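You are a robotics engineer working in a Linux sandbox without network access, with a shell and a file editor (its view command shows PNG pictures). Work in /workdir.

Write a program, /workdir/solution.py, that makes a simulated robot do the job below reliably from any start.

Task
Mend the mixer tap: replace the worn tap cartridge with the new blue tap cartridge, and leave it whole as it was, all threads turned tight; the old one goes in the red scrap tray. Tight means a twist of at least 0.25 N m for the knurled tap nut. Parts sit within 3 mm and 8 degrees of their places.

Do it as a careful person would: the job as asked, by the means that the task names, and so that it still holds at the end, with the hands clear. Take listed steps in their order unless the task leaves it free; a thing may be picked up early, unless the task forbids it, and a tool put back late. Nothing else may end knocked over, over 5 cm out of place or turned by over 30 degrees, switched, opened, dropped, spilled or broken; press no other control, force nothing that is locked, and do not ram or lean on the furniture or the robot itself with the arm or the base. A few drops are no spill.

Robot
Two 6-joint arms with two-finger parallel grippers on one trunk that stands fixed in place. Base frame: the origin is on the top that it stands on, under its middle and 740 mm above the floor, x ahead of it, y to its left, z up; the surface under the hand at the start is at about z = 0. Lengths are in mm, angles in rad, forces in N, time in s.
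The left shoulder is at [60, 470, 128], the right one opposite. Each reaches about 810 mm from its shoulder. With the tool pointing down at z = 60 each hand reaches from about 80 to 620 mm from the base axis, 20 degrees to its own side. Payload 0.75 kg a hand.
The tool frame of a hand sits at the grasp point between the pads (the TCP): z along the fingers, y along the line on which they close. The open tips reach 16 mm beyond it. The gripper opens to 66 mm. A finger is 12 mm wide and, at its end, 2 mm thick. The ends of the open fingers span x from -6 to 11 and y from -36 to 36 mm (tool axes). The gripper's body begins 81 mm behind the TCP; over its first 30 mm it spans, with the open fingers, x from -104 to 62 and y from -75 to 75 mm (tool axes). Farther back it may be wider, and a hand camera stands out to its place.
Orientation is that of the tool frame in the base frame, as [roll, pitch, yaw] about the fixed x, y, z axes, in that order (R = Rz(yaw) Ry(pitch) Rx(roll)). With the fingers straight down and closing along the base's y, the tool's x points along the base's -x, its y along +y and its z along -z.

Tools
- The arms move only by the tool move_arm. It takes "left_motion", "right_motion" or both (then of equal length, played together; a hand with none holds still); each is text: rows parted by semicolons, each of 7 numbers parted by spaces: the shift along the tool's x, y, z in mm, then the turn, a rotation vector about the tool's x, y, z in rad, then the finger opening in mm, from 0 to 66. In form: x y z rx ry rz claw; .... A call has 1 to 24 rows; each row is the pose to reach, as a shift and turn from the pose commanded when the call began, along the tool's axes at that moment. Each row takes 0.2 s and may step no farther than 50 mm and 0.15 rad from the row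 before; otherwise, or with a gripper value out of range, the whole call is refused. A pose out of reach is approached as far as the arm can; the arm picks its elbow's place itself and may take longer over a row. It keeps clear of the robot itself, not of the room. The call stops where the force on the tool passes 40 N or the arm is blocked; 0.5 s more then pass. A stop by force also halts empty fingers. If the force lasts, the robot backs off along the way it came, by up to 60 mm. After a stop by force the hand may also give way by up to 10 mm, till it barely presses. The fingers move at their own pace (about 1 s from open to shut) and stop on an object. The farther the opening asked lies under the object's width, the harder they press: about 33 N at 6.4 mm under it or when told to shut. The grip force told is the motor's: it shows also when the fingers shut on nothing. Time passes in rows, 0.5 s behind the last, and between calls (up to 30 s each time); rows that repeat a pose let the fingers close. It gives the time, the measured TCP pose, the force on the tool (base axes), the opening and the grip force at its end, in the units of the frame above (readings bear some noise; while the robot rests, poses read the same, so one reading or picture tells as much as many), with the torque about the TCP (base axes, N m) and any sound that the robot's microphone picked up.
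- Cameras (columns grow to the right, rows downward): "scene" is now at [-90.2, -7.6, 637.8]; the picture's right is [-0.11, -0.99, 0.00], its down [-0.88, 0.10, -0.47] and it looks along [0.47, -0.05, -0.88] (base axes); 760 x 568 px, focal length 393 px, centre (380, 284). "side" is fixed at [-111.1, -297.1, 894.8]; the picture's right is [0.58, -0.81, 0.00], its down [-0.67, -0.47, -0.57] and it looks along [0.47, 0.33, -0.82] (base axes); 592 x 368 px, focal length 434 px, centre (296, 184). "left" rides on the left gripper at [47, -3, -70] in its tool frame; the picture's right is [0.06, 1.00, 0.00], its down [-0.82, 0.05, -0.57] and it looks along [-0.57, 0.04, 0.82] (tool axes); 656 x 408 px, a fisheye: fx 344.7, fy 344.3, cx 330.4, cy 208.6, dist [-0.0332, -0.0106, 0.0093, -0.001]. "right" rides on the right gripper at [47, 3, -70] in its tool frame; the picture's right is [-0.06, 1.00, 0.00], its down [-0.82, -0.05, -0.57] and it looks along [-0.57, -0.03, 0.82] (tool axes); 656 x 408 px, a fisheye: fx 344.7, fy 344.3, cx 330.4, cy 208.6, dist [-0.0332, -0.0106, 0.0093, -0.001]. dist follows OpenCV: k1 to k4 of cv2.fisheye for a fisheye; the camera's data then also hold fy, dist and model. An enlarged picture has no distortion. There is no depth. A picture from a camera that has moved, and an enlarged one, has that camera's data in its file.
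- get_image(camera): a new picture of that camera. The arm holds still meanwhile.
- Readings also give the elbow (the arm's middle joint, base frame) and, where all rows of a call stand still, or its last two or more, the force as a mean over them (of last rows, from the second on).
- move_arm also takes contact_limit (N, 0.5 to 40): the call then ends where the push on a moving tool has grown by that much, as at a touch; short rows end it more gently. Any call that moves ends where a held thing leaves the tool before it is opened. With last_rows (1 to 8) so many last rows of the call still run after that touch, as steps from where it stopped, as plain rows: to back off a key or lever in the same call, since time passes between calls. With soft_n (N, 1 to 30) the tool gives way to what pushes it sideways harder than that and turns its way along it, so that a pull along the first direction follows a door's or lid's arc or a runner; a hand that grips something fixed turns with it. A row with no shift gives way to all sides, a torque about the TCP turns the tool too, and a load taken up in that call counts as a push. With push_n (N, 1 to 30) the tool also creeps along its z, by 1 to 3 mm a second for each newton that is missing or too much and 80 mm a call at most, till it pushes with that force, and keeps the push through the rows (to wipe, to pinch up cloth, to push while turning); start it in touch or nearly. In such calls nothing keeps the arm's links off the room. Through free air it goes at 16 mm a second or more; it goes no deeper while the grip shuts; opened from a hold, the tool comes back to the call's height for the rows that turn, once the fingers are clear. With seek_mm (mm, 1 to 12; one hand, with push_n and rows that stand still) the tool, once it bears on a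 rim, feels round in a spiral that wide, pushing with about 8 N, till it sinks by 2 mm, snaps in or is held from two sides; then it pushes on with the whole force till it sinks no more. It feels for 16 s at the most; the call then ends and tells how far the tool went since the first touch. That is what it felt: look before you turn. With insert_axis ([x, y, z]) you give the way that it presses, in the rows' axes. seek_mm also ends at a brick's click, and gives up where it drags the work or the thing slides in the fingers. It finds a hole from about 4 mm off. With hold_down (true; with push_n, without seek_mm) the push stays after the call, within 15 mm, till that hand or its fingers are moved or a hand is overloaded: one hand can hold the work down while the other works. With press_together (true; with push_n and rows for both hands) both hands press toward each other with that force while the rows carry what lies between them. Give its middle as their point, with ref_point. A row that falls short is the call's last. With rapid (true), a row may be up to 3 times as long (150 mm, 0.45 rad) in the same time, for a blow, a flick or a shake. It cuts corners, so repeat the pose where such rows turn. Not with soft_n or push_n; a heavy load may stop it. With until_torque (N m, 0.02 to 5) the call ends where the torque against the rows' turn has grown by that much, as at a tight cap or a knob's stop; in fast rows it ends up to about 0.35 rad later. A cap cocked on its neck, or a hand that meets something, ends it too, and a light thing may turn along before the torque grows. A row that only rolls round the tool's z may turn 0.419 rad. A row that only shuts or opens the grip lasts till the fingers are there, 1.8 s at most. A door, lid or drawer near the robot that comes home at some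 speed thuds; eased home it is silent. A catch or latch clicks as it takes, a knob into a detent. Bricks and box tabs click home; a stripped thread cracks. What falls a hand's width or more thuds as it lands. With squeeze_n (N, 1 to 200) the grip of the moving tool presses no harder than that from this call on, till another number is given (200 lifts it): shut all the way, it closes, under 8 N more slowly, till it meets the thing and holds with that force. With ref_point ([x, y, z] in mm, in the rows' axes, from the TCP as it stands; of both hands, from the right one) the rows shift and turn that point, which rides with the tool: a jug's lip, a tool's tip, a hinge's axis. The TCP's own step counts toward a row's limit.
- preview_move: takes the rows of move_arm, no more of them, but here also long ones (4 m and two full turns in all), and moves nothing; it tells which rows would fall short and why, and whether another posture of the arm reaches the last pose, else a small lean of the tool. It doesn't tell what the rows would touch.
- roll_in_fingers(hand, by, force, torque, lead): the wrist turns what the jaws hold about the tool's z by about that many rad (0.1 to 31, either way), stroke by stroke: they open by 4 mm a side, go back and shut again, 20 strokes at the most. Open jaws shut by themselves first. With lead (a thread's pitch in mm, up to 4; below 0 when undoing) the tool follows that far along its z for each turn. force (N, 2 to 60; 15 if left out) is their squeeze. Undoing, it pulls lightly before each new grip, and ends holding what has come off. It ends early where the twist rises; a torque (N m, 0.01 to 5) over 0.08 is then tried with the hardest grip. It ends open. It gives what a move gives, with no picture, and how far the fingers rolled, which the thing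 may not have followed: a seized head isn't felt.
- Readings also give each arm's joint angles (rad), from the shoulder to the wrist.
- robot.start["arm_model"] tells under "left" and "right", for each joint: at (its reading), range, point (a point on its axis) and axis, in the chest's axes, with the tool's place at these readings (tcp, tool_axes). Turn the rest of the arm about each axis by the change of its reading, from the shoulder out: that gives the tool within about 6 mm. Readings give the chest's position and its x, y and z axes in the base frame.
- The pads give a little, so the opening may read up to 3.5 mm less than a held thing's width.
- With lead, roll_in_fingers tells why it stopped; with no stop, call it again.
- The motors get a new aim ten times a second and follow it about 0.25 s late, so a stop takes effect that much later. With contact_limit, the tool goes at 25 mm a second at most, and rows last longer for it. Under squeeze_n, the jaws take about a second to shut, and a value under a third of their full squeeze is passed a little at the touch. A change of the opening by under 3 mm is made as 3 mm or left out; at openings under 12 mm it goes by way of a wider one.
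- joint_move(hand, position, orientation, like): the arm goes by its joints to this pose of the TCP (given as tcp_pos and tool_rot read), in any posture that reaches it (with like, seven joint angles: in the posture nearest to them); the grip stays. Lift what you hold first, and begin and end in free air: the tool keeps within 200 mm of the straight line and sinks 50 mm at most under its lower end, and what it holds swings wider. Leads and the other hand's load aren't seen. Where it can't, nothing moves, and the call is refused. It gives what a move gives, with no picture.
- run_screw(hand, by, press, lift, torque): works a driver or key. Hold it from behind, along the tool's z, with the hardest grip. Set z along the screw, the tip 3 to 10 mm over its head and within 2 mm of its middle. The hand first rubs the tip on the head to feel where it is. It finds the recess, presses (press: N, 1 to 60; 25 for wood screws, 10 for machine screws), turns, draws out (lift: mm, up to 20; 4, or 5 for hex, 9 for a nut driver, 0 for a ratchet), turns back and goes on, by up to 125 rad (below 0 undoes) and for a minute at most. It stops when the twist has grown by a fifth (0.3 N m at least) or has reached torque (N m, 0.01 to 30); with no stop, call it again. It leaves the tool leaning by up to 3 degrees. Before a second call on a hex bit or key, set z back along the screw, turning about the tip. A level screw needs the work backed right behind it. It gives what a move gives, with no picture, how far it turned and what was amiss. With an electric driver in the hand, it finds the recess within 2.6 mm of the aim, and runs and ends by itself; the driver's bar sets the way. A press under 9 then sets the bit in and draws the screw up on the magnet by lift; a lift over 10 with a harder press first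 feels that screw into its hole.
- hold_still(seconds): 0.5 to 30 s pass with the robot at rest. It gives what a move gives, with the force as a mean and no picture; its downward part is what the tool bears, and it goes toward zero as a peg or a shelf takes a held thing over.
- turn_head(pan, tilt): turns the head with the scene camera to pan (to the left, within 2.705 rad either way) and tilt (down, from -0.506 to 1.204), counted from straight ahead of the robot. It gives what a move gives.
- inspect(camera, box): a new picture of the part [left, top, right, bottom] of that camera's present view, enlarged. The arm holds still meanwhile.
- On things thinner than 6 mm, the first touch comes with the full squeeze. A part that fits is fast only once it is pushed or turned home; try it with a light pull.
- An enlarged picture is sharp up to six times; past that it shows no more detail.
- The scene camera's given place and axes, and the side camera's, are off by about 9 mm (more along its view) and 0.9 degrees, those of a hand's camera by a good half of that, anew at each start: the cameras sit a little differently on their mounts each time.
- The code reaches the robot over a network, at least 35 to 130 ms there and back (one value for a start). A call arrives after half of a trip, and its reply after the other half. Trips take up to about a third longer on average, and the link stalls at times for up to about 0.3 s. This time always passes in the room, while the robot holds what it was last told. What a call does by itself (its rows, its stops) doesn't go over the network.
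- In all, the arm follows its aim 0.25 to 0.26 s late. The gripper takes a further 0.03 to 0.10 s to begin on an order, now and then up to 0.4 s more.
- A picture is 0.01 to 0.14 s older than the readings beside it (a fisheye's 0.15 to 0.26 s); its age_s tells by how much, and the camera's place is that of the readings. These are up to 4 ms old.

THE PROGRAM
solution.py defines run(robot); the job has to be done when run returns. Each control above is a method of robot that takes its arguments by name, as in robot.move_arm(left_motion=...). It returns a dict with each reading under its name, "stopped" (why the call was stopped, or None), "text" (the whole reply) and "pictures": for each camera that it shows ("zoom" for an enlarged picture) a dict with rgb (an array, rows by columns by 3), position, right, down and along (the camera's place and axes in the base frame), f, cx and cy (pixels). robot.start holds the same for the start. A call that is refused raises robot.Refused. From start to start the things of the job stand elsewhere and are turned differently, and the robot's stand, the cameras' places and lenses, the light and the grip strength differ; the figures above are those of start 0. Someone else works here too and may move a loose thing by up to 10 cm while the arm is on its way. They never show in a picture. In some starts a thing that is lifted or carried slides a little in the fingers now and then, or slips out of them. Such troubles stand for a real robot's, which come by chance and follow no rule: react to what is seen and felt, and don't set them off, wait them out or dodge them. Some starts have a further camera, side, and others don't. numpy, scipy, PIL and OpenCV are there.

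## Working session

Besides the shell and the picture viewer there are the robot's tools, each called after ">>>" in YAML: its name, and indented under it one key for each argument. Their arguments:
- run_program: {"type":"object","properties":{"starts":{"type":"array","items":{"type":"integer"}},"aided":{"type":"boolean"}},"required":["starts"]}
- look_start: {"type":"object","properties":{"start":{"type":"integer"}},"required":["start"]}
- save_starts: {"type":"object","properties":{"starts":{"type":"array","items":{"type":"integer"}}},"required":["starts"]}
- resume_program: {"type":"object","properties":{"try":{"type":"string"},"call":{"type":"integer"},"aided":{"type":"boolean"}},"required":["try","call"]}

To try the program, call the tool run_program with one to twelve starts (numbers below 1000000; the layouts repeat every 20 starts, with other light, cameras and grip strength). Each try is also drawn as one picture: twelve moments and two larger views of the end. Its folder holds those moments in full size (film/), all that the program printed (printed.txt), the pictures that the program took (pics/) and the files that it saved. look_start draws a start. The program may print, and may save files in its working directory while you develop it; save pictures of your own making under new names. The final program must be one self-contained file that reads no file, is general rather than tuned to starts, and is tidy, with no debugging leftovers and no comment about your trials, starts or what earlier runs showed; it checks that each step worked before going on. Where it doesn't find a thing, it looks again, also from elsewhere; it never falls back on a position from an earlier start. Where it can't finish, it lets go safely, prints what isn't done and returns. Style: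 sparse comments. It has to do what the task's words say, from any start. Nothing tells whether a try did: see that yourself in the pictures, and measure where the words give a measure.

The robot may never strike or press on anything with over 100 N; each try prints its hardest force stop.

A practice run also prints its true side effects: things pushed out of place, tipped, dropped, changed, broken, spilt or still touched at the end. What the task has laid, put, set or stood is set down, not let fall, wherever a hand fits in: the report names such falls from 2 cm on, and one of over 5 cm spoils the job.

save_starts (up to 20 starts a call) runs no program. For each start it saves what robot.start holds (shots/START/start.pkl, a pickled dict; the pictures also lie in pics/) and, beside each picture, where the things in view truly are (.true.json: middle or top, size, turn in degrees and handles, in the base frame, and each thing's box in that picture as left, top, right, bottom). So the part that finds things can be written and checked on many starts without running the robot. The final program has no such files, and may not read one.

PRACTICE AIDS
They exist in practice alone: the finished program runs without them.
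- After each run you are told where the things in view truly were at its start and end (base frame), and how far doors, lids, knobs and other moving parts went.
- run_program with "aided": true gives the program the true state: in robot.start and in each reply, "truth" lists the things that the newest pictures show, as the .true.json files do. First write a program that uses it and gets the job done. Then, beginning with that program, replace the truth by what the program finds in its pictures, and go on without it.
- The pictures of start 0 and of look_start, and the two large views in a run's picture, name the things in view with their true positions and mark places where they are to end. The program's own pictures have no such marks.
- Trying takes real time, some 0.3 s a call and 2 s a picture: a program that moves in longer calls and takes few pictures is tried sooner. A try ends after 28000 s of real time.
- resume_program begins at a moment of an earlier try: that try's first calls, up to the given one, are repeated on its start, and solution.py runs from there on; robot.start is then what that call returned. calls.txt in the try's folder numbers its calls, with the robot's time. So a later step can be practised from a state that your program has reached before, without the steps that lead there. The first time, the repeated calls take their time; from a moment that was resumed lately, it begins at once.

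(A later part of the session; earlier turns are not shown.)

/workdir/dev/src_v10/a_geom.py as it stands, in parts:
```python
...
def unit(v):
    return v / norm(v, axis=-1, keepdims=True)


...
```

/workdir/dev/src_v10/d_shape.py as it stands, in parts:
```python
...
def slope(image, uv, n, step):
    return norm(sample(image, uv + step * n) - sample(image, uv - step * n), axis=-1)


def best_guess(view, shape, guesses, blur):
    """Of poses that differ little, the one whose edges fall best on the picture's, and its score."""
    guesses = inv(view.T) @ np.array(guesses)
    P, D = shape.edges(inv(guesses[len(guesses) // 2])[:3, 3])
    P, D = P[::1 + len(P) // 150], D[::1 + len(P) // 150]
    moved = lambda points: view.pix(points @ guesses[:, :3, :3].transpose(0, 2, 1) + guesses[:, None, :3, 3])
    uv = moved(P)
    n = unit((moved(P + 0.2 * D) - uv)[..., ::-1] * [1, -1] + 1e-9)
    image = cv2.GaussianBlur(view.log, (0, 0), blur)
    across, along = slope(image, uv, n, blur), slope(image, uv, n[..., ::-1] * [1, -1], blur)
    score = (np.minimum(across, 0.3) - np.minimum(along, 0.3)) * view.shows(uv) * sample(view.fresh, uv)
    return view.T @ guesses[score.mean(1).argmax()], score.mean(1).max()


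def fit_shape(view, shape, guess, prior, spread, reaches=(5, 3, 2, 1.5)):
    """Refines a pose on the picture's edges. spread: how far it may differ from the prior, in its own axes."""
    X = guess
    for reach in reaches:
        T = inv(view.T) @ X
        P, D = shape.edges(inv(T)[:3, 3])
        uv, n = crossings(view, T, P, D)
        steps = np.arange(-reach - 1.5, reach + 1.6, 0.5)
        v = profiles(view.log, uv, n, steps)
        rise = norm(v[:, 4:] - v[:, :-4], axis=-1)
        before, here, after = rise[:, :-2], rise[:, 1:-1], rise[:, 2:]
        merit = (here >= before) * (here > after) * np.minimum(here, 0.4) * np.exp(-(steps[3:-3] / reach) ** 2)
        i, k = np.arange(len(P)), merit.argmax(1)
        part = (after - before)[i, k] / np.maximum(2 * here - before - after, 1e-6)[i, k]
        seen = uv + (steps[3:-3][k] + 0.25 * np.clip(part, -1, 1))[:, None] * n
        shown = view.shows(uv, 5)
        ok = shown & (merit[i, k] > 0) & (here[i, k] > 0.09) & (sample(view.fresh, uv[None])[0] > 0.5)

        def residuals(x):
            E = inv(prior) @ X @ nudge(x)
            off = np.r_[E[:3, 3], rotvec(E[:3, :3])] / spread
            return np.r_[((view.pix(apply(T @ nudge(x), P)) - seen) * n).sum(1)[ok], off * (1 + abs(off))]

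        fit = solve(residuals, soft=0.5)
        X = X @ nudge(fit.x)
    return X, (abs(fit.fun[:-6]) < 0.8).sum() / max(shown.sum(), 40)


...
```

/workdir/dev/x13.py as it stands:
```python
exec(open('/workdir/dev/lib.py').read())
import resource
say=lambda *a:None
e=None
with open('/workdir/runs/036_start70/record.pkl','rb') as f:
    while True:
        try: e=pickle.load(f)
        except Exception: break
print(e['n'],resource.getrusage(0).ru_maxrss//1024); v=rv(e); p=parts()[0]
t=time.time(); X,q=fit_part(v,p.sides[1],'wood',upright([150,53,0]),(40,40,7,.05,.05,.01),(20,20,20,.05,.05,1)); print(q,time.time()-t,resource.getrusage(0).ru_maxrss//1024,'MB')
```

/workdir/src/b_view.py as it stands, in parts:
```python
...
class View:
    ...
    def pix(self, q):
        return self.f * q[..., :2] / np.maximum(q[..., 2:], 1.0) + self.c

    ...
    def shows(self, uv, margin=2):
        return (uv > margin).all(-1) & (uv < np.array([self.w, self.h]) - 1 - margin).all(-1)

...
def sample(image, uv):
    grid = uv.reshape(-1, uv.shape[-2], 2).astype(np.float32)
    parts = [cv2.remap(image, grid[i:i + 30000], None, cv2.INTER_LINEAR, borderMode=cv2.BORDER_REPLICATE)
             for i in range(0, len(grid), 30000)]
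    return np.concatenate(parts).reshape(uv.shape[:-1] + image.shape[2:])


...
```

```bash
cd /workdir && sed -n 361,700p src/g_job.py; cat dev/final.py; cat dev/build.sh
```

```text
    def line_up(self, part, way):
        """Brings the fingers round the part, looking three times on the way. False if it is not as expected."""
        arm, X, grasp = way.arm, way.spot, way.grasp
        clear = np.clip(apply(inv(grasp), part.sides[part.side].points)[:, 2].min(), -45, 0) - 16
        for height, reach in ((clear - 40, 24), (clear - 6, 7), (0, 3)):
            goal = X @ grasp @ shift(z=height)
            keyed = reach > 10 and part is self.new and not part.side and grasp[2, 2] < -0.99
            if keyed:
                goal = goal @ shift(x=-20) @ pitch(0.35)
            if reach > 10:
                self.travel(arm, goal)
                arm.settle(goal, 4, 2)
            elif not arm.descend(goal, 2 if height else 1):
                return False
            view = arm.picture(WIDE)
            seen = self.on_table(arm, view, part, X, reach)
            if seen is None and (reach > 10 or not part.side and grasp[2, 2] < -0.95):
                return False
            X = X if seen is None else seen
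            if keyed and (angle := lug_angle(view, X)):
                part.lay(upright([*X[:2, 3], way.spot[2, 3]], heading(X) + angle), 0)
                return False
        return arm.descend(X @ grasp, 1)

    def pick_up(self, part, way):
        arm, shape = way.arm, part.sides[part.side]
        part.spot, arm.claw = None, way.opening
        self.misses.append(way.spot @ way.grasp)
        if not (self.line_up(part, way) and self.grip(arm, part, inv(shape.frame) @ way.grasp)):
            self.let_go(arm, way.opening, 40)
            return False
        self.misses = []
        p = apply(inv(self.tap), way.spot[:3, 3]) * [1, 1, 0]
        away = self.tap[:3, :3] @ (p - np.clip(p, SPOUT * [1, -1, 0], SPOUT * [0, 1, 0]))
        aside = away * max(0, 45 / (norm(away) + 1) - 1)
        arm.glide(*(pose(p=lift) @ arm.T for lift in (12 * UP, aside + 14 * UP, aside + 30 * UP)), step=10, rest=1)
        self.in_hand(arm, arm.picture(WIDE))
        return True

    def set_down(self, arm, spot, side=0):
        part = arm.load
        goal = lambda height: shift(z=height) @ spot @ self.stance(part, side) @ inv(self.hold)
        self.travel(arm, goal(22))
        self.in_hand(arm, arm.picture(WIDE))
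        arm.descend(goal(6), 4)
        for _ in range(5):
            before = arm.T
            arm.press(4, 5)
            X = arm.T @ self.hold @ inv(self.stance(part, side))
            if gap(arm.T, before)[2] < 1.5 and X[2, 3] < spot[2, 3] + 6:
                break
        say("   down", show(X), self.robot.true(part))
        part.lay(upright([*X[:2, 3], spot[2, 3]], heading(X)), side)
        self.let_go(arm, gape(arm.held), 38 - np.clip(apply(self.hold, part.shape.points)[:, 2].min(), -45, 0))

    def fetch(self, arm, part):
        """Ends with the part in this arm's fingers, held the way it goes on the tap."""
        other = self.left if arm is self.right else self.right
        for _ in range(min(10, 15 - len(self.misses))):
            if part.spot is None:
                self.search(part)
            for way in itertools.chain(*(self.ways(part, part.spot, part.side, (arm, other), cramped) for cramped in (False, True))):
                self.park(other if way.arm is arm else arm)
                if all(way.arm.reaches(way.spot @ way.grasp @ shift(z=-height)) for height in (0, 85)):
                    break
            else:
                self.misses.append(part.spot)
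                part.spot = None
                raise Trouble(f"the {part.name} is out of reach")
            say("   grasp", way.arm.side, show(way.grasp @ inv(part.sides[part.side].frame @ part.grasp)), part.side, way.side, way.opening)
            if self.pick_up(part, way):
                tipped, askew = part.side, gap(np.eye(4), part.grasp @ self.hold)
                if way.arm is arm and not tipped and norm(askew[:3]) < 18 and norm(askew[3:]) < 0.2:
                    return
                self.set_down(way.arm, self.free_spot(part, way.side, (way.arm, way.arm if way.side else arm)), way.side)
                if tipped and part.shape is CARTRIDGE:
                    part.spot = None
        raise Trouble(f"the {part.name} could not be picked up")

    # ------------------------------------------------------------ on the tap

    def take_off(self, part):
        arm, seated = self.right, self.tap @ shift(z=part.seat)
        grasp = (seated if self.perch is None else self.perch) @ part.grasp
        arm.claw = part.opening
        self.misses += [] if self.perch is None else [self.perch]
        above = grasp @ shift(z=min(-30, grasp[2, 3] - self.top - 32))
        self.travel(arm, above)
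        arm.settle(above, 2.5)
        self.sight()
        arm.descend(grasp @ shift(z=-8), 1.5)
        self.sight()
        arm.descend(grasp, 1.0)
        if part is self.nut:
            self.unscrew(4 if self.perch is None else 0)
        elif not self.grip(arm, part, part.grasp):
            raise Lost(f"the {part.name} was not gripped")
        self.forget(part)
        self.misses = []
        free = lambda: shift(z=self.top + 14 - part.seat) @ seated @ inv(self.hold)
        arm.glide(shift(z=np.clip(gap(arm.T, free())[2], 0, 30)) @ arm.T, step=6)
        if not arm.glide(free(), step=10, rest=1):
            raise Lost(f"the {part.name} does not come off")
        self.in_hand(arm, self.sight())
        arm.glide(free(), step=8)

    def unscrew(self, least):
        """Turns the nut back under a light pull; from the least number of strokes on, it tries whether it comes away."""
        arm, home = self.right, self.right.q[5]
        for stroke in range(bool(least), 10):
            if stroke:
                arm.roll(2.7 - arm.q[5])
            if not self.grip(arm, self.nut, self.nut.grasp):
                raise Lost("the nut was not gripped")
            low = arm.T[2, 3]
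            arm.play([arm.row(shift(z=-4))])
            if stroke and arm.roll(-2.7 - arm.q[5])["stopped"]:
                raise Lost("the nut does not turn freely")
            if stroke >= least:
                arm.glide(shift(z=16) @ arm.T, step=5)
                say("   pulled", arm.T[2, 3] - low, arm.force)
                if arm.T[2, 3] > low + 6.5 and arm.force[2] > -15:
                    arm.glide(shift(z=14) @ arm.T, step=7)
                    return arm.roll(home - arm.q[5])
                arm.glide(shift(z=-16) @ arm.T, step=8)
            arm.play([arm.row(shift(z=2.7))])
            arm.load = None
            arm.fingers(self.nut.opening)
        raise Trouble("the nut does not come off")

    def put_on(self, part):
        arm = self.right
        goal = lambda height: self.tap @ shift(z=part.seat + height) @ inv(self.hold)
        offset = lambda: inv(self.tap @ shift(z=part.seat)) @ arm.T @ self.hold
        look = lambda: self.in_hand(arm, self.sight())
        clear = self.top + 14 - part.seat
        self.travel(arm, goal(clear + 10))
        look()
        arm.descend(goal(clear), 2)
        for attempt in range(6):
            if offset()[2, 3] > max(part.entry + 25, clear - 8):
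                arm.descend(goal(clear - 11), 1.2)
            arm.descend(goal(part.entry + 7), 1)
            look()
            arm.descend(goal(part.entry + 3), 0.6)
            say("   lined up", show(offset()))
            if attempt:
                arm.press(part.push, 6, seek_mm=3)
            for _ in range(6):
                before = arm.T
                arm.press(part.push, 6)
                say("   pressed", show(offset()), arm.force)
                if gap(arm.T, before)[2] < 1.5:
                    break
            look()
            if arm.snapped or offset()[2, 3] < (6.5 if part is self.nut else 3):
                break
            say("! stuck", show(offset()))
            arm.glide(goal(part.entry + 14), step=8, rest=1)
            look()
        else:
            raise Trouble(f"the {part.name} does not go on")
        home = arm.q[5]
        fast = self.tighten() if part is self.nut else arm.snapped or part is not self.lever
        say("   fast" if fast else "! NOT FAST", part.name)
        self.stack.append(part)
        self.let_go(arm, 66, 0)
        if part is self.nut:
            arm.roll(home - arm.q[5])
        arm.glide(shift(z=self.top + 35 - goal(0)[2, 3]) @ goal(0), step=12, rest=1)
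        X = self.on_tap(part)
        if not fast or X is not None and (X[2, 3] > part.seat + 3.5 or X[2, 2] < 0.992):
            raise Lost(f"the {part.name} is not home")

    def tighten(self):
        """Runs the nut down stroke by stroke, then draws it up in small steps. False if it binds early or never."""
        arm, turned, drag = self.right, 0.0, [0.05]
        for _ in range(24):
            if arm.q[5] > 2.4:
                arm.load = None
                arm.fingers(self.nut.opening)
                arm.roll(-2.7 - arm.q[5])
                slid = (self.nut.grasp @ self.hold)[2, 3]
                if slid < -4:
                    arm.glide(shift(z=slid) @ arm.T, step=6)
                if not self.grip(arm, self.nut, shift(z=slid * (slid < -4)) @ inv(self.hold)):
                    raise Lost("the nut was not gripped")
            start = arm.q[5]
            reply = arm.roll(min(2.7, 2.55 - start), 0.25 if turned < 12 else 0.13, until_torque=0.2)
            turned += arm.q[5] - start
            say("   turned", round(turned, 2), show(inv(self.tap) @ arm.T @ pose(DOWN)), arm.torque, reply["stopped"])
            if not reply["stopped"] and arm.torque[2] < 0.3:
                drag.append(arm.torque[2])
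                continue
            twists = [0.0]
            while len(twists) < 16 and arm.q[5] < 2.97 and twists[-1] < 0.45:
                arm.roll(0.03)
                twists.append(arm.torque[2] - np.median(drag))
            say("   twists", np.array(twists), np.median(drag))
            if np.sort(twists)[-2] > 0.33 or twists[-1] >= 0.45:
                return turned > 12
        return False

    # ------------------------------------------------------------ the steps

    def forget(self, part):
        self.stack = [other for other in self.stack if other is not part]
        part.spot = self.perch = None

    def take(self, arm, part):
        """Gets the part into the arm's fingers, from the tap or from the table."""
        if part in self.stack or self.perch is not None:
            self.park(self.left)
            self.take_off(part)
            if arm is self.right:
                return
            self.set_down(self.right, self.free_spot(part, 0, (self.right, self.left)))
        self.fetch(arm, part)

    def tray_spot(self, arm):
        """A spot in the middle of the tray as the hand sees it, for the tray may have been moved."""
        for _ in range(4):
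            self.travel(arm, self.tray @ shift(z=45) @ inv(self.hold))
            view = arm.picture([0, 0, 656, 300])
            depth = from_mat(view) * (from_above(view, "red", 20) > 0.5)
            away = norm(TABLE - self.tray[:3, 3], axis=-1)
            spot = np.unravel_index((np.minimum(depth, 55) - 0.2 * away).argmax(), away.shape)
            say("   tray", self.tray[:3, 3], TABLE[spot], depth[spot])
            if depth[spot] > 45 and away[spot] < 35:
                return upright(TABLE[spot] + TRAY_FLOOR * UP, heading(self.tap))
            self.park(arm)
            self.tray = self.look_round(self.find_tray, "scrap tray")
        raise Trouble("the scrap tray was not found")

    def strip(self, part):
        self.take(self.right, part)
        self.set_down(self.right, self.free_spot(part, 0, (self.right,)))

    def scrap(self, part):
        arm = self.left
        if part.spot is None and part not in self.stack and self.perch is None:
            self.search(part)
            self.tray = self.look_round(self.find_tray, "scrap tray")
            if self.level(apply(part.spot @ part.sides[part.side].frame, part.waists[0])) == TRAY_FLOOR:
                return
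        self.take(arm, part)
        self.set_down(arm, self.tray_spot(arm))
        view = arm.picture(WIDE)
        if self.on_table(arm, view, part, part.spot, 7) is None or sample(from_mat(view), cell(part.spot[None, None, :3, 3])) < 25:
            raise Lost(f"the {part.name} does not stand in the tray")
        self.park(arm)

    def mount(self, part):
        self.take(self.right, part)
        self.put_on(part)

    def free_hand(self, part, lost):
        """Puts down what is held, or opens the fingers and lifts them. True if the part may have stayed on the tap."""
        arm = self.left if self.left.load or self.left.T[2, 3] < 200 else self.right
        if arm.load and not lost:
            side = np.argmin([(shape.frame @ inv(self.hold))[2, 2] for shape in part.sides])
            self.set_down(arm, self.free_spot(part, side, (arm,)), side)
            self.forget(part)
            return False
        near = norm(gap(arm.T, self.tap)[:2]) < 90 and arm.T[2, 3] > 120
        if lost:
            part.last = arm.T[:3, 3] * [1, 1, 0]
            self.forget(part)
        self.let_go(arm, 66 if near else gape(arm.held or 66), 0)
        arm.glide(shift(z=max(10, (self.top + 70 if near else 120) - arm.T[2, 3])) @ arm.T, step=12)
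        return near or not lost

    def recover(self, part, trouble):
        lost = isinstance(trouble, Lost)
        say("! RECOVER", part.name, trouble, show(inv(self.tap) @ self.right.T))
        if self.free_hand(part, lost) and part.spot is None and part not in self.stack:
            self.park(self.left)
            self.perch = self.on_tap(part, () if lost else (0.25, 0.5))

    def persist(self, step, part):
        say({"strip": "TAKE OFF", "scrap": "SCRAP", "mount": "PUT ON"}[step.__name__], part.name)
        trouble = None
        for _ in range(7):
            try:
                if trouble:
                    self.recover(part, trouble)
                return step(part)
            except self.mishaps as error:
                trouble = error
                say(traceback.format_exc()) if not isinstance(error, Trouble) else 0
        with contextlib.suppress(*self.mishaps):
            self.free_hand(part, isinstance(trouble, Lost))
        raise trouble

    def prepare(self):
        for arm in (self.left, self.right):
            arm.claw = 66
            for yaw in (0, 0.6, -0.6, 1.2):
                arm.glide(*arm.line(self.lookout(arm) @ spin(yaw)), rest=1)
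                if arm.calibrate():
                    break
            else:
                raise Trouble(f"the {arm.side} camera does not show the fingers")
        self.tap = self.look_round(self.find_tap, "tap")
        self.align()
        self.tray = self.look_round(self.find_tray, "scrap tray")
        self.before = list(self.head_views())
        self.bare = from_above(self.before[0], "mat") > 0.5
        self.leaflet = np.min([from_leaflet(view) for view in self.before], 0)
        for part in self.parts:
            part.last = self.tap[:3, 3]
        self.search(self.new)

    def mend(self):
        steps = [(f"take off the {part.name}", self.strip, part) for part in self.stack[:0:-1]]
        steps += [("put the worn cartridge in the tray", self.scrap, self.worn)]
        steps += [(f"fit the {part.name}", self.mount, part) for part in (self.new, *self.stack[1:])]
        try:
            self.prepare()
            while steps:
                self.persist(*steps[0][1:])
                del steps[0]
            print("The tap is mended and the worn cartridge is in the tray.")
        except self.mishaps as trouble:
            print(f"Stopped: {trouble}. Not done:", "; ".join(step[0] for step in steps))
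        for arm in (self.right, self.left):
            with contextlib.suppress(*self.mishaps):
                if self.before:
                    self.park(arm)


def run(robot):
    Job(robot).mend()
# builds the final solution.py: the sources without the development lines
import glob,re
out=[]
for f in sorted(glob.glob('/workdir/src/[a-y]_*.py')):
    out+=[l for l in open(f) if not re.match(r'\s*say\(',l)]
s=''.join(out).rstrip('\n')+'\n'
assert not re.search(r'\b(say|show|traceback)\(|\.true\(p',s)
open('/workdir/solution.py','w').write(s); compile(s,'s','exec'); print(len(out),'lines')
#!/bin/bash
# dev/build.sh [RUN CALL]
cd /workdir
( cat src/[a-y]_*.py dev/spy.py; if [ -n "$1" ]; then echo "REPLAY = ('$1', $2)"; else echo "REPLAY = None"; fi; echo "DROPS = ${DROPS:-None}"; cat dev/main.py ) > solution.py
python -m py_compile solution.py
```

```bash
cd /workdir && cp -r src dev/src_v11 && python - <<'E'
import re
p='src/d_shape.py'; s=open(p).read()
old=s[s.index("    moved = lambda points: view.pix(points @ guesses"):s.index("def fit_shape")]
new='''    image, scores = cv2.GaussianBlur(view.log, (0, 0), blur), []
    for batch in np.array_split(guesses, 1 + len(guesses) // 1000):
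        uv, ahead = (view.pix(points @ batch[:, :3, :3].transpose(0, 2, 1) + batch[:, None, :3, 3]) for points in (P, P + 0.2 * D))
        d = unit(ahead - uv + 1e-9)
        across, along = (np.minimum(slope(image, uv, n, blur), 0.3) for n in (d[..., ::-1] * [1, -1], d))
        scores += list(((across - along) * view.shows(uv) * sample(view.fresh, uv)).mean(1))
    return view.T @ guesses[np.argmax(scores)], max(scores)


'''
s=s.replace(old,new); open(p,'w').write(s)
E
cat dev/lib.py | head -40; python dev/x13.py
```

```text
import sys,pickle,glob,json,time
exec("".join(open(f).read() for f in sorted(glob.glob('/workdir/src/[a-y]_*.py'))))
np.set_printoptions(precision=2, suppress=True, linewidth=220)
sys.path.insert(0,'/workdir/dev')
from mont import mont
def load(run):
    return {e['n']:e for e in pickle.load(open(glob.glob(f'/workdir/runs/{run}*')[0]+'/log.pkl','rb'))}
def truth(e,name):
    for t in e['truth'] or []:
        if name in t['name'] and 'centre' in t: return t
def save(ims,cols=3,w=None,names=None,path='/workdir/pics/m.png'):
    cv2.imwrite(path,mont([np.clip(i,0,255).astype(np.uint8)[:,:,::-1] for i in ims],cols,w,names))
def dots(im,uv,col=(0,255,255),r=1):
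    for p in np.reshape(uv,(-1,2)):
        if np.isfinite(p).all() and abs(p).max()<5000: cv2.circle(im,(int(p[0]*16),int(p[1]*16)),int(r*16),col,-1,cv2.LINE_AA,4)
import itertools
def grid(T,**ax):
    keys='x y z rx ry rz'.split(); out=[]
    for c in itertools.product(*[ax.get(k,[0]) for k in keys]): out.append(T@nudge(np.array(c,float)))
    return out
def vw(e):
    v=View(e['pic']); 
    if e['cam']!='scene': v.T=e['T']@e['mount']
    return v
def draw(v,shape,X,zoom=1):
    im=v.rgb.astype(np.uint8).copy(); P,D=shape.edges((inv(X)@v.T)[:3,3]); uv=v.project(apply(X,P))
    c=(uv.min(0)+uv.max(0))/2; h=max(uv.max(0)-uv.min(0))/2*1.15; s=328/h
    im=cv2.warpAffine(im,np.array([[s,0,328-s*c[0]],[0,s,328-s*c[1]]]),(656,656),flags=cv2.INTER_CUBIC)
    dots(im,(uv-c)*s+328,(0,255,255),1.2); return im
def measure(build,p0,items,free,rounds=4,spread=np.array([9,9,9,.02,.02,.02])):
    p=dict(p0); Xs=[X for v,X in items]
    for it in range(rounds):
        sh=build(**p); obs=[]
        for i,(v,X0) in enumerate(items):
            Xs[i],q=fit_shape(v,sh,Xs[i],X0,spread,reaches=(4,2.5) if it<2 else (2.5,2)); obs.append((fit_shape.last,q))
        # sensitivities of the edge points by nearest correspondence
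        rows=[];rhs=[]
        shs={k:build(**{**p,k:p[k]+0.02}) for k in free}
        for i,(v,X0) in enumerate(items):
            (P,seen,n,res),q=obs[i]; T=inv(v.T)@Xs[i]
215 104
0.792156862745098 4.582241773605347 167 MB
```

```bash
cd /workdir && cat dev/chk.py; cat dev/ev.sh dev/lg.sh; ls runs | tail -14; grep -n "grasp\|RECOVER\|!\|search" runs/036_start73/log.txt | cut -c1-200 | tail -70
```

```text
import re,sys,glob
for d in sorted(glob.glob('/workdir/runs/'+sys.argv[1]+'*')):
    L=open(d+'/log.txt').read()
    last=lambda p:(re.findall(p,L) or ['-'])[-1]
    snd=re.findall(r'heard: (\w+)',L)
    tw=last(r'twists \[(.*?)\]').split()[-2:]
    print(d[-7:],'drops',L.count('! DROP'),'rec',L.count('RECOVER'),'stuck',L.count('! stuck'),'notfast',L.count('NOT FAST'),[s for s in snd if s!='thud'][-1:],tw,'|',
      *[last(r'SEATED %s .*TRUE (.*)'%n).replace('foot=','f').replace('tilt=','t').replace('yaw=','y')+' |' for n in ('nut','ring','lever')])
#!/bin/bash
# only the troubles of a run
W=${W:-165} /workdir/dev/odd.sh $1 | sed 's/  > \(TAK\|PUT\|SCR\) [a-z]*\( cartridge\)\?//g' | grep -v '^$' | grep -v "^ twists\|^ grasp\|stuck" | head -${N:-30}
#!/bin/bash
# compact log: dev/lg.sh RUN [from] [to] ; ALL=1 shows every call
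f=$(ls -d /workdir/runs/$1* | head -1)/log.txt
sed -n "/${2:-.}/,/${3:-ZZZZ}/p" $f | sed 's/  */ /g; s/np.float64//g; s/array//g; s/\[ /[/g; s/the commanded pose is now the measured one//; s/(right hand)//' | if [ -n "$ALL" ]; then cat; else grep -v "^ #[0-9]* pic" | grep -v "^ #.* T=\[[^a-zA-Z]*$"; fi | cut -c1-${W:-300}
035_start50
035_start68
036_start269
036_start69
036_start70
036_start71
036_start72
036_start73
036_start74
036_start75
036_start76
036_start77
036_start78
036_start79
1693:search lever [ 390.87 -170.36   20.  ] 0.02 0.18 0.23 0.24 0.28 0.23 [387.7 -172.0 0.0 | 0.0 0.0 168.8] TRUE c=78 -212 51 foot=0 yaw=-45 tilt=90
1697:search lever [  69.61 -208.22   20.  ] 0.04 -0.08 0.41 0.20 0.24 0.03 [67.6 -201.5 0.0 | 0.0 0.0 -45.5] TRUE c=78 -212 51 foot=0 yaw=-45 tilt=90
1701:search lever [  80.52 -220.05   20.  ] 0.04 0.29 0.33 0.16 0.36 0.27 [88.6 -217.1 0.0 | 0.0 0.0 45.8] TRUE c=78 -212 51 foot=0 yaw=-45 tilt=90
1702:search lever [168.37 161.74  20.  ] 0.04 -0.01 -0.01 -0.01 -0.01 -0.01 [124.3 161.8 4.0 | 0.0 0.0 -175.9] TRUE c=78 -212 51 foot=0 yaw=-45 tilt=90
1706:search lever [  78.9  -206.73   20.  ] 0.04 0.13 0.37 0.34 0.15 0.17 [67.4 -202.6 0.0 | 0.0 0.0 -42.5] TRUE c=78 -212 51 foot=0 yaw=-45 tilt=90
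1707:search lever [ 116.67 -203.89   20.  ] 0.04 0.25 0.32 0.33 -0.01 0.35 [108.5 -205.6 0.0 | 0.0 0.0 -179.0] TRUE c=78 -212 51 foot=0 yaw=-45 tilt=90
1708:search lever [ 116.67 -203.89   20.  ] 0.15 0.14 -0.05 0.18 -0.05 0.30 [102.6 -201.3 8.7 | -2.7 -18.1 -179.4] TRUE c=78 -212 51 foot=0 yaw=-45 tilt=90
1709:search lever [ 132.05 -134.1    20.  ] 0.04 0.05 -0.01 0.05 0.17 0.17 [148.1 -114.3 0.0 | 0.0 0.0 62.6] TRUE c=78 -212 51 foot=0 yaw=-45 tilt=90
1710:search lever [ 132.05 -134.1    20.  ] 0.15 0.25 0.24 0.24 0.24 0.29 [137.3 -147.1 10.5 | -15.4 2.6 -117.5] TRUE c=78 -212 51 foot=0 yaw=-45 tilt=90
1714:search lever [113.23 362.67  20.  ] 0.04 0.38 0.20 0.52 0.07 0.16 [148.5 422.8 0.0 | 0.0 0.0 -130.9] TRUE c=78 -212 51 foot=0 yaw=-45 tilt=90
1716:! RECOVER lever the lever is out of reach [75.7 -297.4 297.0 | -1.2 0.6 180.0]
1729:search lever [149.76 210.11  20.  ] 0.02 0.00 0.00 0.00 0.00 0.00 [125.2 247.5 4.0 | 0.0 0.0 144.8] TRUE c=78 -212 51 foot=0 yaw=-45 tilt=90
1731:search lever [402.83 218.76  20.  ] 0.02 0.15 0.13 0.21 0.22 0.23 [398.9 218.2 0.0 | 0.0 0.0 -163.6] TRUE c=78 -212 51 foot=0 yaw=-45 tilt=90
1733:search lever [378.93 148.81  20.  ] 0.02 0.22 0.11 0.26 0.18 0.21 [380.2 132.3 0.0 | 0.0 0.0 89.3] TRUE c=78 -212 51 foot=0 yaw=-45 tilt=90
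1735:search lever [449.83 177.86  20.  ] 0.02 0.20 0.12 0.20 0.16 0.15 [411.4 190.9 0.0 | 0.0 0.0 7.8] TRUE c=78 -212 51 foot=0 yaw=-45 tilt=90
1737:search lever [471.19 203.7   20.  ] 0.02 0.14 0.14 0.20 0.19 0.16 [420.7 192.9 0.0 | 0.0 0.0 7.9] TRUE c=78 -212 51 foot=0 yaw=-45 tilt=90
1742:search lever [135.81 228.86  20.  ] 0.02 0.00 0.00 0.00 0.00 0.00 [169.0 198.2 4.0 | 0.0 0.0 -71.1] TRUE c=78 -212 51 foot=0 yaw=-45 tilt=90
1744:search lever [168.17 202.65  20.  ] 0.02 0.00 0.00 0.00 0.00 0.00 [225.7 203.2 4.0 | 0.0 0.0 -22.9] TRUE c=78 -212 51 foot=0 yaw=-45 tilt=90
1746:search lever [406.46 220.28  20.  ] 0.02 0.17 0.12 0.18 0.25 0.26 [395.0 218.2 0.0 | 0.0 0.0 -166.2] TRUE c=78 -212 51 foot=0 yaw=-45 tilt=90
1748:search lever [382.99 152.19  20.  ] 0.02 0.20 0.14 0.25 0.21 0.16 [387.5 147.0 0.0 | 0.0 0.0 91.3] TRUE c=78 -212 51 foot=0 yaw=-45 tilt=90
1750:search lever [455.62 176.88  20.  ] 0.02 0.16 0.11 0.17 0.20 0.16 [440.8 200.1 0.0 | 0.0 0.0 -171.5] TRUE c=78 -212 51 foot=0 yaw=-45 tilt=90
1755:search lever [141.59 215.01  20.  ] 0.02 0.00 0.00 0.00 0.00 0.00 [157.5 192.1 4.0 | 0.0 0.0 -76.7] TRUE c=78 -212 51 foot=0 yaw=-45 tilt=90
1757:search lever [396.5  218.93  20.  ] 0.02 0.14 0.11 0.17 0.23 0.20 [451.4 237.6 0.0 | 0.0 0.0 16.2] TRUE c=78 -212 51 foot=0 yaw=-45 tilt=90
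1759:search lever [372.01 150.67  20.  ] 0.02 0.19 0.11 0.19 0.19 0.18 [366.7 144.7 0.0 | 0.0 0.0 -169.0] TRUE c=78 -212 51 foot=0 yaw=-45 tilt=90
1761:search lever [467.72 253.31  20.  ] 0.02 0.14 0.09 0.16 0.23 0.18 [517.9 257.0 0.0 | 0.0 0.0 16.0] TRUE c=78 -212 51 foot=0 yaw=-45 tilt=90
1763:search lever [442.42 180.21  20.  ] 0.02 0.14 0.09 0.20 0.11 0.14 [509.4 168.8 0.0 | 0.0 0.0 -166.9] TRUE c=78 -212 51 foot=0 yaw=-45 tilt=90
1767:search lever [  69.9  -208.26   20.  ] 0.04 -0.06 0.40 0.19 0.04 0.04 [66.7 -202.6 0.0 | 0.0 0.0 -44.5] TRUE c=78 -212 51 foot=0 yaw=-45 tilt=90
1771:search lever [168.67 161.75  20.  ] 0.04 -0.01 -0.01 -0.01 -0.01 -0.01 [126.6 160.3 4.0 | 0.0 0.0 -178.7] TRUE c=78 -212 51 foot=0 yaw=-45 tilt=90
1772:search lever [  79.76 -222.45   20.  ] 0.04 0.30 0.32 0.51 0.47 0.26 [37.8 -280.4 0.0 | 0.0 0.0 48.3] TRUE c=78 -212 51 foot=0 yaw=-45 tilt=90
1777:   grasp right [1.5 0.0 24.4 | -0.0 0.0 180.0] 2 2 46.0
1788:search lever [  81.57 -216.96   20.  ] 0.02 0.05 0.36 0.05 -0.07 -0.07 [69.9 -203.3 0.0 | 0.0 0.0 -45.1] TRUE c=78 -212 51 foot=0 yaw=-45 tilt=90
1790:search lever [ 224.42 -234.22   20.  ] 0.02 0.00 0.00 0.00 0.00 0.00 [209.7 -221.7 0.0 | 0.0 0.0 167.1] TRUE c=78 -212 51 foot=0 yaw=-45 tilt=90
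1792:search lever [ 196.   -152.52   20.  ] 0.02 0.00 0.00 0.00 0.00 0.00 [139.1 -138.3 18.0 | 0.0 0.0 159.5] TRUE c=78 -212 51 foot=0 yaw=-45 tilt=90
1793:search lever [ 196.   -152.52   20.  ] 0.15 -0.05 -0.05 -0.05 -0.05 -0.05 [157.7 -135.6 15.5 | -0.1 -24.9 154.3] TRUE c=78 -212 51 foot=0 yaw=-45 tilt=90
1795:search lever [318.86 -61.97  20.  ] 0.02 0.00 0.15 0.16 0.19 0.15 [358.8 -21.9 0.0 | 0.0 0.0 91.9] TRUE c=78 -212 51 foot=0 yaw=-45 tilt=90
1797:search lever [ 393.39 -171.47   20.  ] 0.02 0.21 0.21 0.25 0.25 0.26 [386.1 -194.0 0.0 | 0.0 0.0 167.9] TRUE c=78 -212 51 foot=0 yaw=-45 tilt=90
1802:search lever [  84.22 -213.38   20.  ] 0.02 0.08 0.38 0.03 -0.02 -0.03 [73.6 -200.5 0.0 | 0.0 0.0 -44.8] TRUE c=78 -212 51 foot=0 yaw=-45 tilt=90
1804:search lever [ 219.22 -251.76   20.  ] 0.02 0.00 0.00 0.00 0.00 0.00 [225.1 -293.3 0.0 | 0.0 0.0 -86.5] TRUE c=78 -212 51 foot=0 yaw=-45 tilt=90
1806:search lever [ 202.6 -160.8   20. ] 0.02 0.00 0.00 0.00 0.00 0.00 [179.8 -155.6 18.0 | 0.0 0.0 136.7] TRUE c=78 -212 51 foot=0 yaw=-45 tilt=90
1807:search lever [ 202.6 -160.8   20. ] 0.15 -0.05 -0.05 -0.05 -0.05 -0.05 [181.5 -146.1 14.3 | -0.1 -24.9 139.7] TRUE c=78 -212 51 foot=0 yaw=-45 tilt=90
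1809:search lever [ 232.88 -219.04   20.  ] 0.02 0.00 0.00 0.00 0.00 0.00 [261.0 -215.1 0.0 | 0.0 0.0 -40.9] TRUE c=78 -212 51 foot=0 yaw=-45 tilt=90
1811:search lever [ 397.57 -170.24   20.  ] 0.02 0.15 0.17 0.21 0.20 0.26 [390.8 -192.5 0.0 | 0.0 0.0 165.6] TRUE c=78 -212 51 foot=0 yaw=-45 tilt=90
1816:search lever [  76.58 -215.33   20.  ] 0.02 0.28 0.49 0.03 -0.10 -0.09 [64.2 -204.2 0.0 | 0.0 0.0 -44.7] TRUE c=78 -212 51 foot=0 yaw=-45 tilt=90
1821:   grasp right [16.1 0.0 -2.3 | -39.9 0.0 0.0] 1 0 46.0
1832:search lever [  81.21 -218.05   20.  ] 0.02 0.06 0.39 0.08 -0.05 -0.08 [93.1 -227.9 0.0 | 0.0 0.0 135.6] TRUE c=78 -212 51 foot=0 yaw=-45 tilt=90
1834:search lever [ 224.26 -233.95   20.  ] 0.02 0.00 0.00 0.00 0.00 0.00 [183.0 -211.7 0.0 | 0.0 0.0 167.1] TRUE c=78 -212 51 foot=0 yaw=-45 tilt=90
1836:search lever [318.33 -64.22  20.  ] 0.02 0.00 0.16 0.17 0.18 0.14 [359.6 -22.7 0.0 | 0.0 0.0 90.0] TRUE c=78 -212 51 foot=0 yaw=-45 tilt=90
1838:search lever [ 381.72 -115.19   20.  ] 0.02 0.16 0.20 0.18 0.21 0.22 [374.6 -141.0 0.0 | 0.0 0.0 172.2] TRUE c=78 -212 51 foot=0 yaw=-45 tilt=90
1840:search lever [ 394.49 -171.76   20.  ] 0.02 0.19 0.22 0.22 0.22 0.26 [439.1 -182.5 0.0 | 0.0 0.0 -12.4] TRUE c=78 -212 51 foot=0 yaw=-45 tilt=90
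1845:search lever [  84.38 -213.39   20.  ] 0.02 0.08 0.36 0.05 -0.06 0.02 [73.6 -200.6 0.0 | 0.0 0.0 -45.2] TRUE c=78 -212 51 foot=0 yaw=-45 tilt=90
1847:search lever [ 110.38 -245.32   20.  ] 0.02 0.24 0.33 0.26 0.20 0.10 [97.2 -224.7 0.0 | 0.0 0.0 134.9] TRUE c=78 -212 51 foot=0 yaw=-45 tilt=90
1849:search lever [ 202.92 -160.52   20.  ] 0.02 0.00 0.00 0.00 0.00 0.00 [180.1 -155.4 18.0 | 0.0 0.0 136.7] TRUE c=78 -212 51 foot=0 yaw=-45 tilt=90
1850:search lever [ 202.92 -160.52   20.  ] 0.15 -0.05 -0.05 -0.05 -0.05 -0.05 [181.8 -145.8 14.3 | -0.1 -24.9 139.7] TRUE c=78 -212 51 foot=0 yaw=-45 tilt=90
1852:search lever [ 219.96 -251.79   20.  ] 0.02 0.00 0.00 0.00 0.00 0.00 [217.1 -213.1 0.0 | 0.0 0.0 98.8] TRUE c=78 -212 51 foot=0 yaw=-45 tilt=90
1854:search lever [ 233.09 -219.65   20.  ] 0.02 0.00 0.00 0.00 0.00 0.00 [261.2 -215.7 0.0 | 0.0 0.0 -40.9] TRUE c=78 -212 51 foot=0 yaw=-45 tilt=90
1859:search lever [  75.73 -214.67   20.  ] 0.02 0.06 0.42 0.09 -0.02 0.01 [64.4 -204.0 0.0 | 0.0 0.0 -45.1] TRUE c=78 -212 51 foot=0 yaw=-45 tilt=90
1861:search lever [ 219.69 -232.37   20.  ] 0.02 0.00 0.00 0.00 0.00 0.00 [205.5 -228.1 0.0 | 0.0 0.0 -177.7] TRUE c=78 -212 51 foot=0 yaw=-45 tilt=90
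1863:search lever [ 327.55 -196.2    20.  ] 0.02 0.00 0.18 0.11 0.24 0.24 [395.0 -171.7 0.0 | 0.0 0.0 -10.1] TRUE c=78 -212 51 foot=0 yaw=-45 tilt=90
1865:search lever [314.61 -53.21  20.  ] 0.02 0.08 0.09 0.17 0.20 0.16 [350.3 -23.2 0.0 | 0.0 0.0 90.7] TRUE c=78 -212 51 foot=0 yaw=-45 tilt=90
1867:search lever [ 376.79 -113.54   20.  ] 0.02 0.14 0.21 0.18 0.28 0.21 [422.1 -145.1 0.0 | 0.0 0.0 -6.1] TRUE c=78 -212 51 foot=0 yaw=-45 tilt=90
1871:search lever [  69.93 -207.97   20.  ] 0.04 -0.07 0.39 -0.02 0.04 0.03 [67.5 -201.2 0.0 | 0.0 0.0 -45.8] TRUE c=78 -212 51 foot=0 yaw=-45 tilt=90
1875:search lever [  79.75 -219.98   20.  ] 0.04 0.10 0.34 0.19 0.22 0.28 [75.0 -206.3 0.0 | 0.0 0.0 -45.4] TRUE c=78 -212 51 foot=0 yaw=-45 tilt=90
1876:search lever [168.55 162.39  20.  ] 0.04 -0.01 -0.01 -0.01 -0.01 -0.01 [224.0 161.2 4.0 | 0.0 0.0 -3.2] TRUE c=78 -212 51 foot=0 yaw=-45 tilt=90
1880:search lever [  78.35 -207.1    20.  ] 0.04 0.10 0.35 0.10 0.12 0.22 [68.1 -202.1 0.0 | 0.0 0.0 -49.5] TRUE c=78 -212 51 foot=0 yaw=-45 tilt=90
1881:search lever [ 115.82 -205.01   20.  ] 0.04 0.27 0.35 0.34 -0.01 0.38 [99.3 -204.4 0.0 | 0.0 0.0 -179.5] TRUE c=78 -212 51 foot=0 yaw=-45 tilt=90
1882:search lever [ 115.82 -205.01   20.  ] 0.15 0.18 -0.05 0.22 -0.05 0.28 [103.7 -203.8 9.0 | -12.4 -2.3 177.2] TRUE c=78 -212 51 foot=0 yaw=-45 tilt=90
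1883:search lever [ 130.81 -134.75   20.  ] 0.04 0.04 0.15 0.23 0.12 0.20 [121.4 -170.9 0.0 | 0.0 0.0 77.2] TRUE c=78 -212 51 foot=0 yaw=-45 tilt=90
1884:search lever [ 130.81 -134.75   20.  ] 0.15 0.21 0.23 0.26 0.19 0.19 [136.6 -176.3 9.9 | -17.3 4.6 90.0] TRUE c=78 -212 51 foot=0 yaw=-45 tilt=90
1888:search lever [188.36 303.77  20.  ] 0.04 -0.01 -0.01 -0.01 -0.01 -0.01 [221.9 311.8 0.0 | 0.0 0.0 -4.6] TRUE c=78 -212 51 foot=0 yaw=-45 tilt=90
1889:search lever [112.17 361.92  20.  ] 0.04 0.36 0.16 0.49 -0.01 -0.01 [147.9 421.7 0.0 | 0.0 0.0 -131.8] TRUE c=78 -212 51 foot=0 yaw=-45 tilt=90
```

```bash
cd /workdir && grep -n "DROP\|  grasp\|RECOVER\|stopped\|STOP\|down \[" runs/036_start73/log.txt | sed 's/  */ /g' | cut -c1-210 | head -50
```

```text
65: down [66.2 -199.3 -1.8 | 0.0 -0.2 -0.1] TRUE c=32 -202 7 foot=-13 yaw=1 tilt=11
82:! DROP dome [1.0 0.1 165.7 | -0.1 -0.1 179.9] -0.0
101: down [152.3 -256.4 -1.3 | -0.1 -0.0 0.3] TRUE c=157 -258 31 foot=0 yaw=2 tilt=0
119:! DROP ring [1.5 0.2 166.7 | 0.1 -0.1 179.9] 0.0
137: down [325.3 -332.3 -3.0 | -0.6 -0.1 -0.1] TRUE c=332 -330 5 foot=0 yaw=1 tilt=0
197: down [328.8 -411.6 -2.6 | -0.1 -0.3 0.4] TRUE c=339 -411 14 foot=0 yaw=-79 tilt=0
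230: down [132.2 49.0 -1.0 | -0.1 -0.3 -0.2] TRUE c=124 46 40 foot=0 yaw=0 tilt=0
236: grasp left [0.0 0.0 0.0 | 0.0 0.0 0.0] 0 0 30
271: down [168.4 235.1 4.3 | -0.0 0.2 -0.2] TRUE c=157 232 44 foot=4 yaw=0 tilt=1
280: grasp right [0.0 0.0 0.0 | 0.0 0.0 0.0] 0 0 30
304: #242 t=304.6 r 23 [-137.46 -41.52 -121.89 0.04 0.01 2.13 0. ] p=[225.4, -229.0, 188.1] w=0.0 g=25.6 F=[0.9, 2.2, 1.2] T=[-0.12, 0.12, 0.02] stopped in row 5 (right hand): the held thing left the tool; the 
305:! RECOVER blue cartridge the blue cartridge slipped out of the fingers [27.1 -126.0 183.7 | -2.5 0.9 -66.7]
318: grasp right [0.0 0.0 0.0 | 0.0 0.0 0.0] 0 0 30
377: grasp right [0.0 0.0 0.0 | 0.0 0.0 0.0] 0 0 65.0
397:! DROP nut [49.9 -152.7 194.5 | -2.8 -0.4 -177.8] -0.0
399:! RECOVER nut the nut slipped out of the fingers [63.8 -156.5 205.5 | -0.2 -0.2 -179.8]
412: grasp right [0.0 0.0 0.0 | 0.0 0.0 0.0] 0 0 65.0
486: #373 t=483.8 r 21 [ 0. 0. 0. 0. 0. 2.7 39. ] {'until_torque': 0.2} p=[197.7, -106.1, 135.6] w=47.6 g=30.0 F=[-1.3, -1.7, -0.2] T=[0.12, -0.23, -0.41] stopped in row 17 (right hand): the torque grew by the 
487: turned 19.15 [0.6 0.7 131.7 | -0.2 -0.1 105.6] [ 0.12 -0.23 -0.41] stopped in row 17 (right hand): the torque grew by the amount asked; the commanded pose is now the measured one
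505: grasp right [0.0 0.0 0.0 | 0.0 0.0 0.0] 0 0 45.0
569: grasp right [0.0 0.0 0.0 | 0.0 0.0 0.0] 0 0 66
637: grasp right [0.0 0.0 0.0 | -0.0 0.0 0.0] 0 0 46.0
662:! DROP lever [-12.5 4.1 230.8 | 0.2 2.0 -177.7] 0.0
664:! RECOVER lever the lever slipped out of the fingers [1.2 -0.4 226.9 | 0.4 1.1 179.8]
683: grasp right [5.6 -0.0 23.2 | -29.9 0.0 0.0] 2 2 40.0
694: #521 t=669.0 r 1 [-2.12 1.72 8.32 0. 0. -0.02 40. ] p=[91.0, -128.7, 29.9] w=39.6 g=0.0 F=[1.3, 1.5, -1.8] T=[0.09, -0.07, -0.18] stopped in row 1 (right hand): the force on the tool passed its limit at 40
708: grasp right [5.6 -0.0 23.2 | -29.9 0.0 0.0] 2 2 40.0
720: #542 t=726.4 r 1 [ 0.01 0.69 9.17 0. 0. -0.04 40. ] p=[89.5, -130.5, 35.4] w=39.8 g=0.1 F=[0.9, 1.0, -0.4] T=[0.01, 0.05, -0.03] stopped in row 1 (right hand): the force on the tool passed its limit at 40 
732: grasp right [5.6 -0.0 23.2 | -29.9 0.0 0.0] 2 2 40.0
744: #562 t=766.9 r 1 [-1.77 1.06 9.39 -0. -0.01 -0.03 40. ] p=[90.3, -130.2, 34.0] w=39.8 g=0.0 F=[-0.4, 2.9, -2.7] T=[0.06, -0.1, -0.08] stopped in row 1 (right hand): the force on the tool passed its limit a
756: grasp right [5.6 -0.0 23.2 | -29.9 0.0 0.0] 2 2 40.0
769: #583 t=809.4 r 1 [-4.79 1.45 6.4 -0. -0.01 -0.04 40. ] p=[88.7, -127.5, 26.1] w=39.8 g=0.0 F=[0.8, 4.0, -2.5] T=[0.05, -0.02, -0.07] stopped in row 1 (right hand): the force on the tool passed its limit at
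781: grasp right [5.6 -0.0 23.2 | -29.9 0.0 0.0] 2 2 40.0
793: #603 t=846.4 r 1 [-0.85 1.99 9.45 0. -0. -0.03 40. ] p=[91.0, -128.4, 32.5] w=39.6 g=0.0 F=[0.3, 1.3, -2.1] T=[0.09, -0.09, -0.17] stopped in row 1 (right hand): the force on the tool passed its limit at 4
809: grasp right [5.6 -0.0 23.2 | -29.9 0.0 0.0] 2 2 40.0
822: #626 t=917.7 r 1 [-5.03 1.55 4.92 -0. -0. -0.05 40. ] p=[88.5, -126.7, 23.4] w=39.6 g=0.0 F=[-0.3, -1.6, 0.9] T=[0.1, 0.01, -0.03] stopped in row 1 (right hand): the force on the tool passed its limit at 4
836: grasp right [5.6 -0.0 23.2 | -29.9 0.0 0.0] 2 2 40.0
849: #648 t=970.6 r 1 [-3.79 4.81 9.9 -0.01 -0.01 -0.06 40. ] p=[94.7, -125.8, 28.2] w=39.8 g=0.1 F=[0.2, 3.9, -2.2] T=[0.0, -0.17, -0.08] stopped in row 1 (right hand): the force on the tool passed its limit a
870: grasp right [8.2 0.0 21.7 | -29.9 0.0 180.0] 2 2 40.0
907: #695 t=1077.4 r 1 [ 0.79 -1.23 7.79 0.01 0. -0. 20. ] p=[263.2, -268.9, 37.3] w=31.2 g=32.6 F=[-0.5, -1.0, 5.8] T=[-0.04, -0.27, -0.07] stopped in row 1 (right hand): the force on the tool passed its limit
913: down [249.0 -273.9 12.6 | -0.7 -0.8 -46.0] TRUE c=264 -286 51 foot=0 yaw=-46 tilt=108
920: grasp right [8.4 -0.0 21.5 | -41.1 0.0 0.0] 2 1 46.0
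956: down [244.6 -272.9 -6.2 | -0.3 0.3 0.7] TRUE c=257 -268 51 foot=0 yaw=2 tilt=88
961: grasp right [16.1 0.0 -2.3 | -39.9 0.0 0.0] 1 0 46.0
969:! RECOVER lever the lever could not be picked up [161.7 -162.2 113.1 | -41.3 -0.7 178.9]
1014: grasp right [-8.1 -0.0 20.7 | 43.1 0.0 -0.0] 1 0 46.0
1073: grasp right [-7.0 -0.0 7.5 | 57.3 0.0 -180.0] 1 1 46.0
1106: down [67.6 -200.2 2.3 | 0.2 -0.0 -45.0] TRUE c=77 -212 51 foot=0 yaw=-45 tilt=89
1111: grasp right [16.1 0.0 -2.3 | -39.9 0.0 0.0] 1 0 46.0
1131: grasp right [-7.6 -0.0 22.1 | 39.9 0.0 -0.0] 1 0 46.0
```

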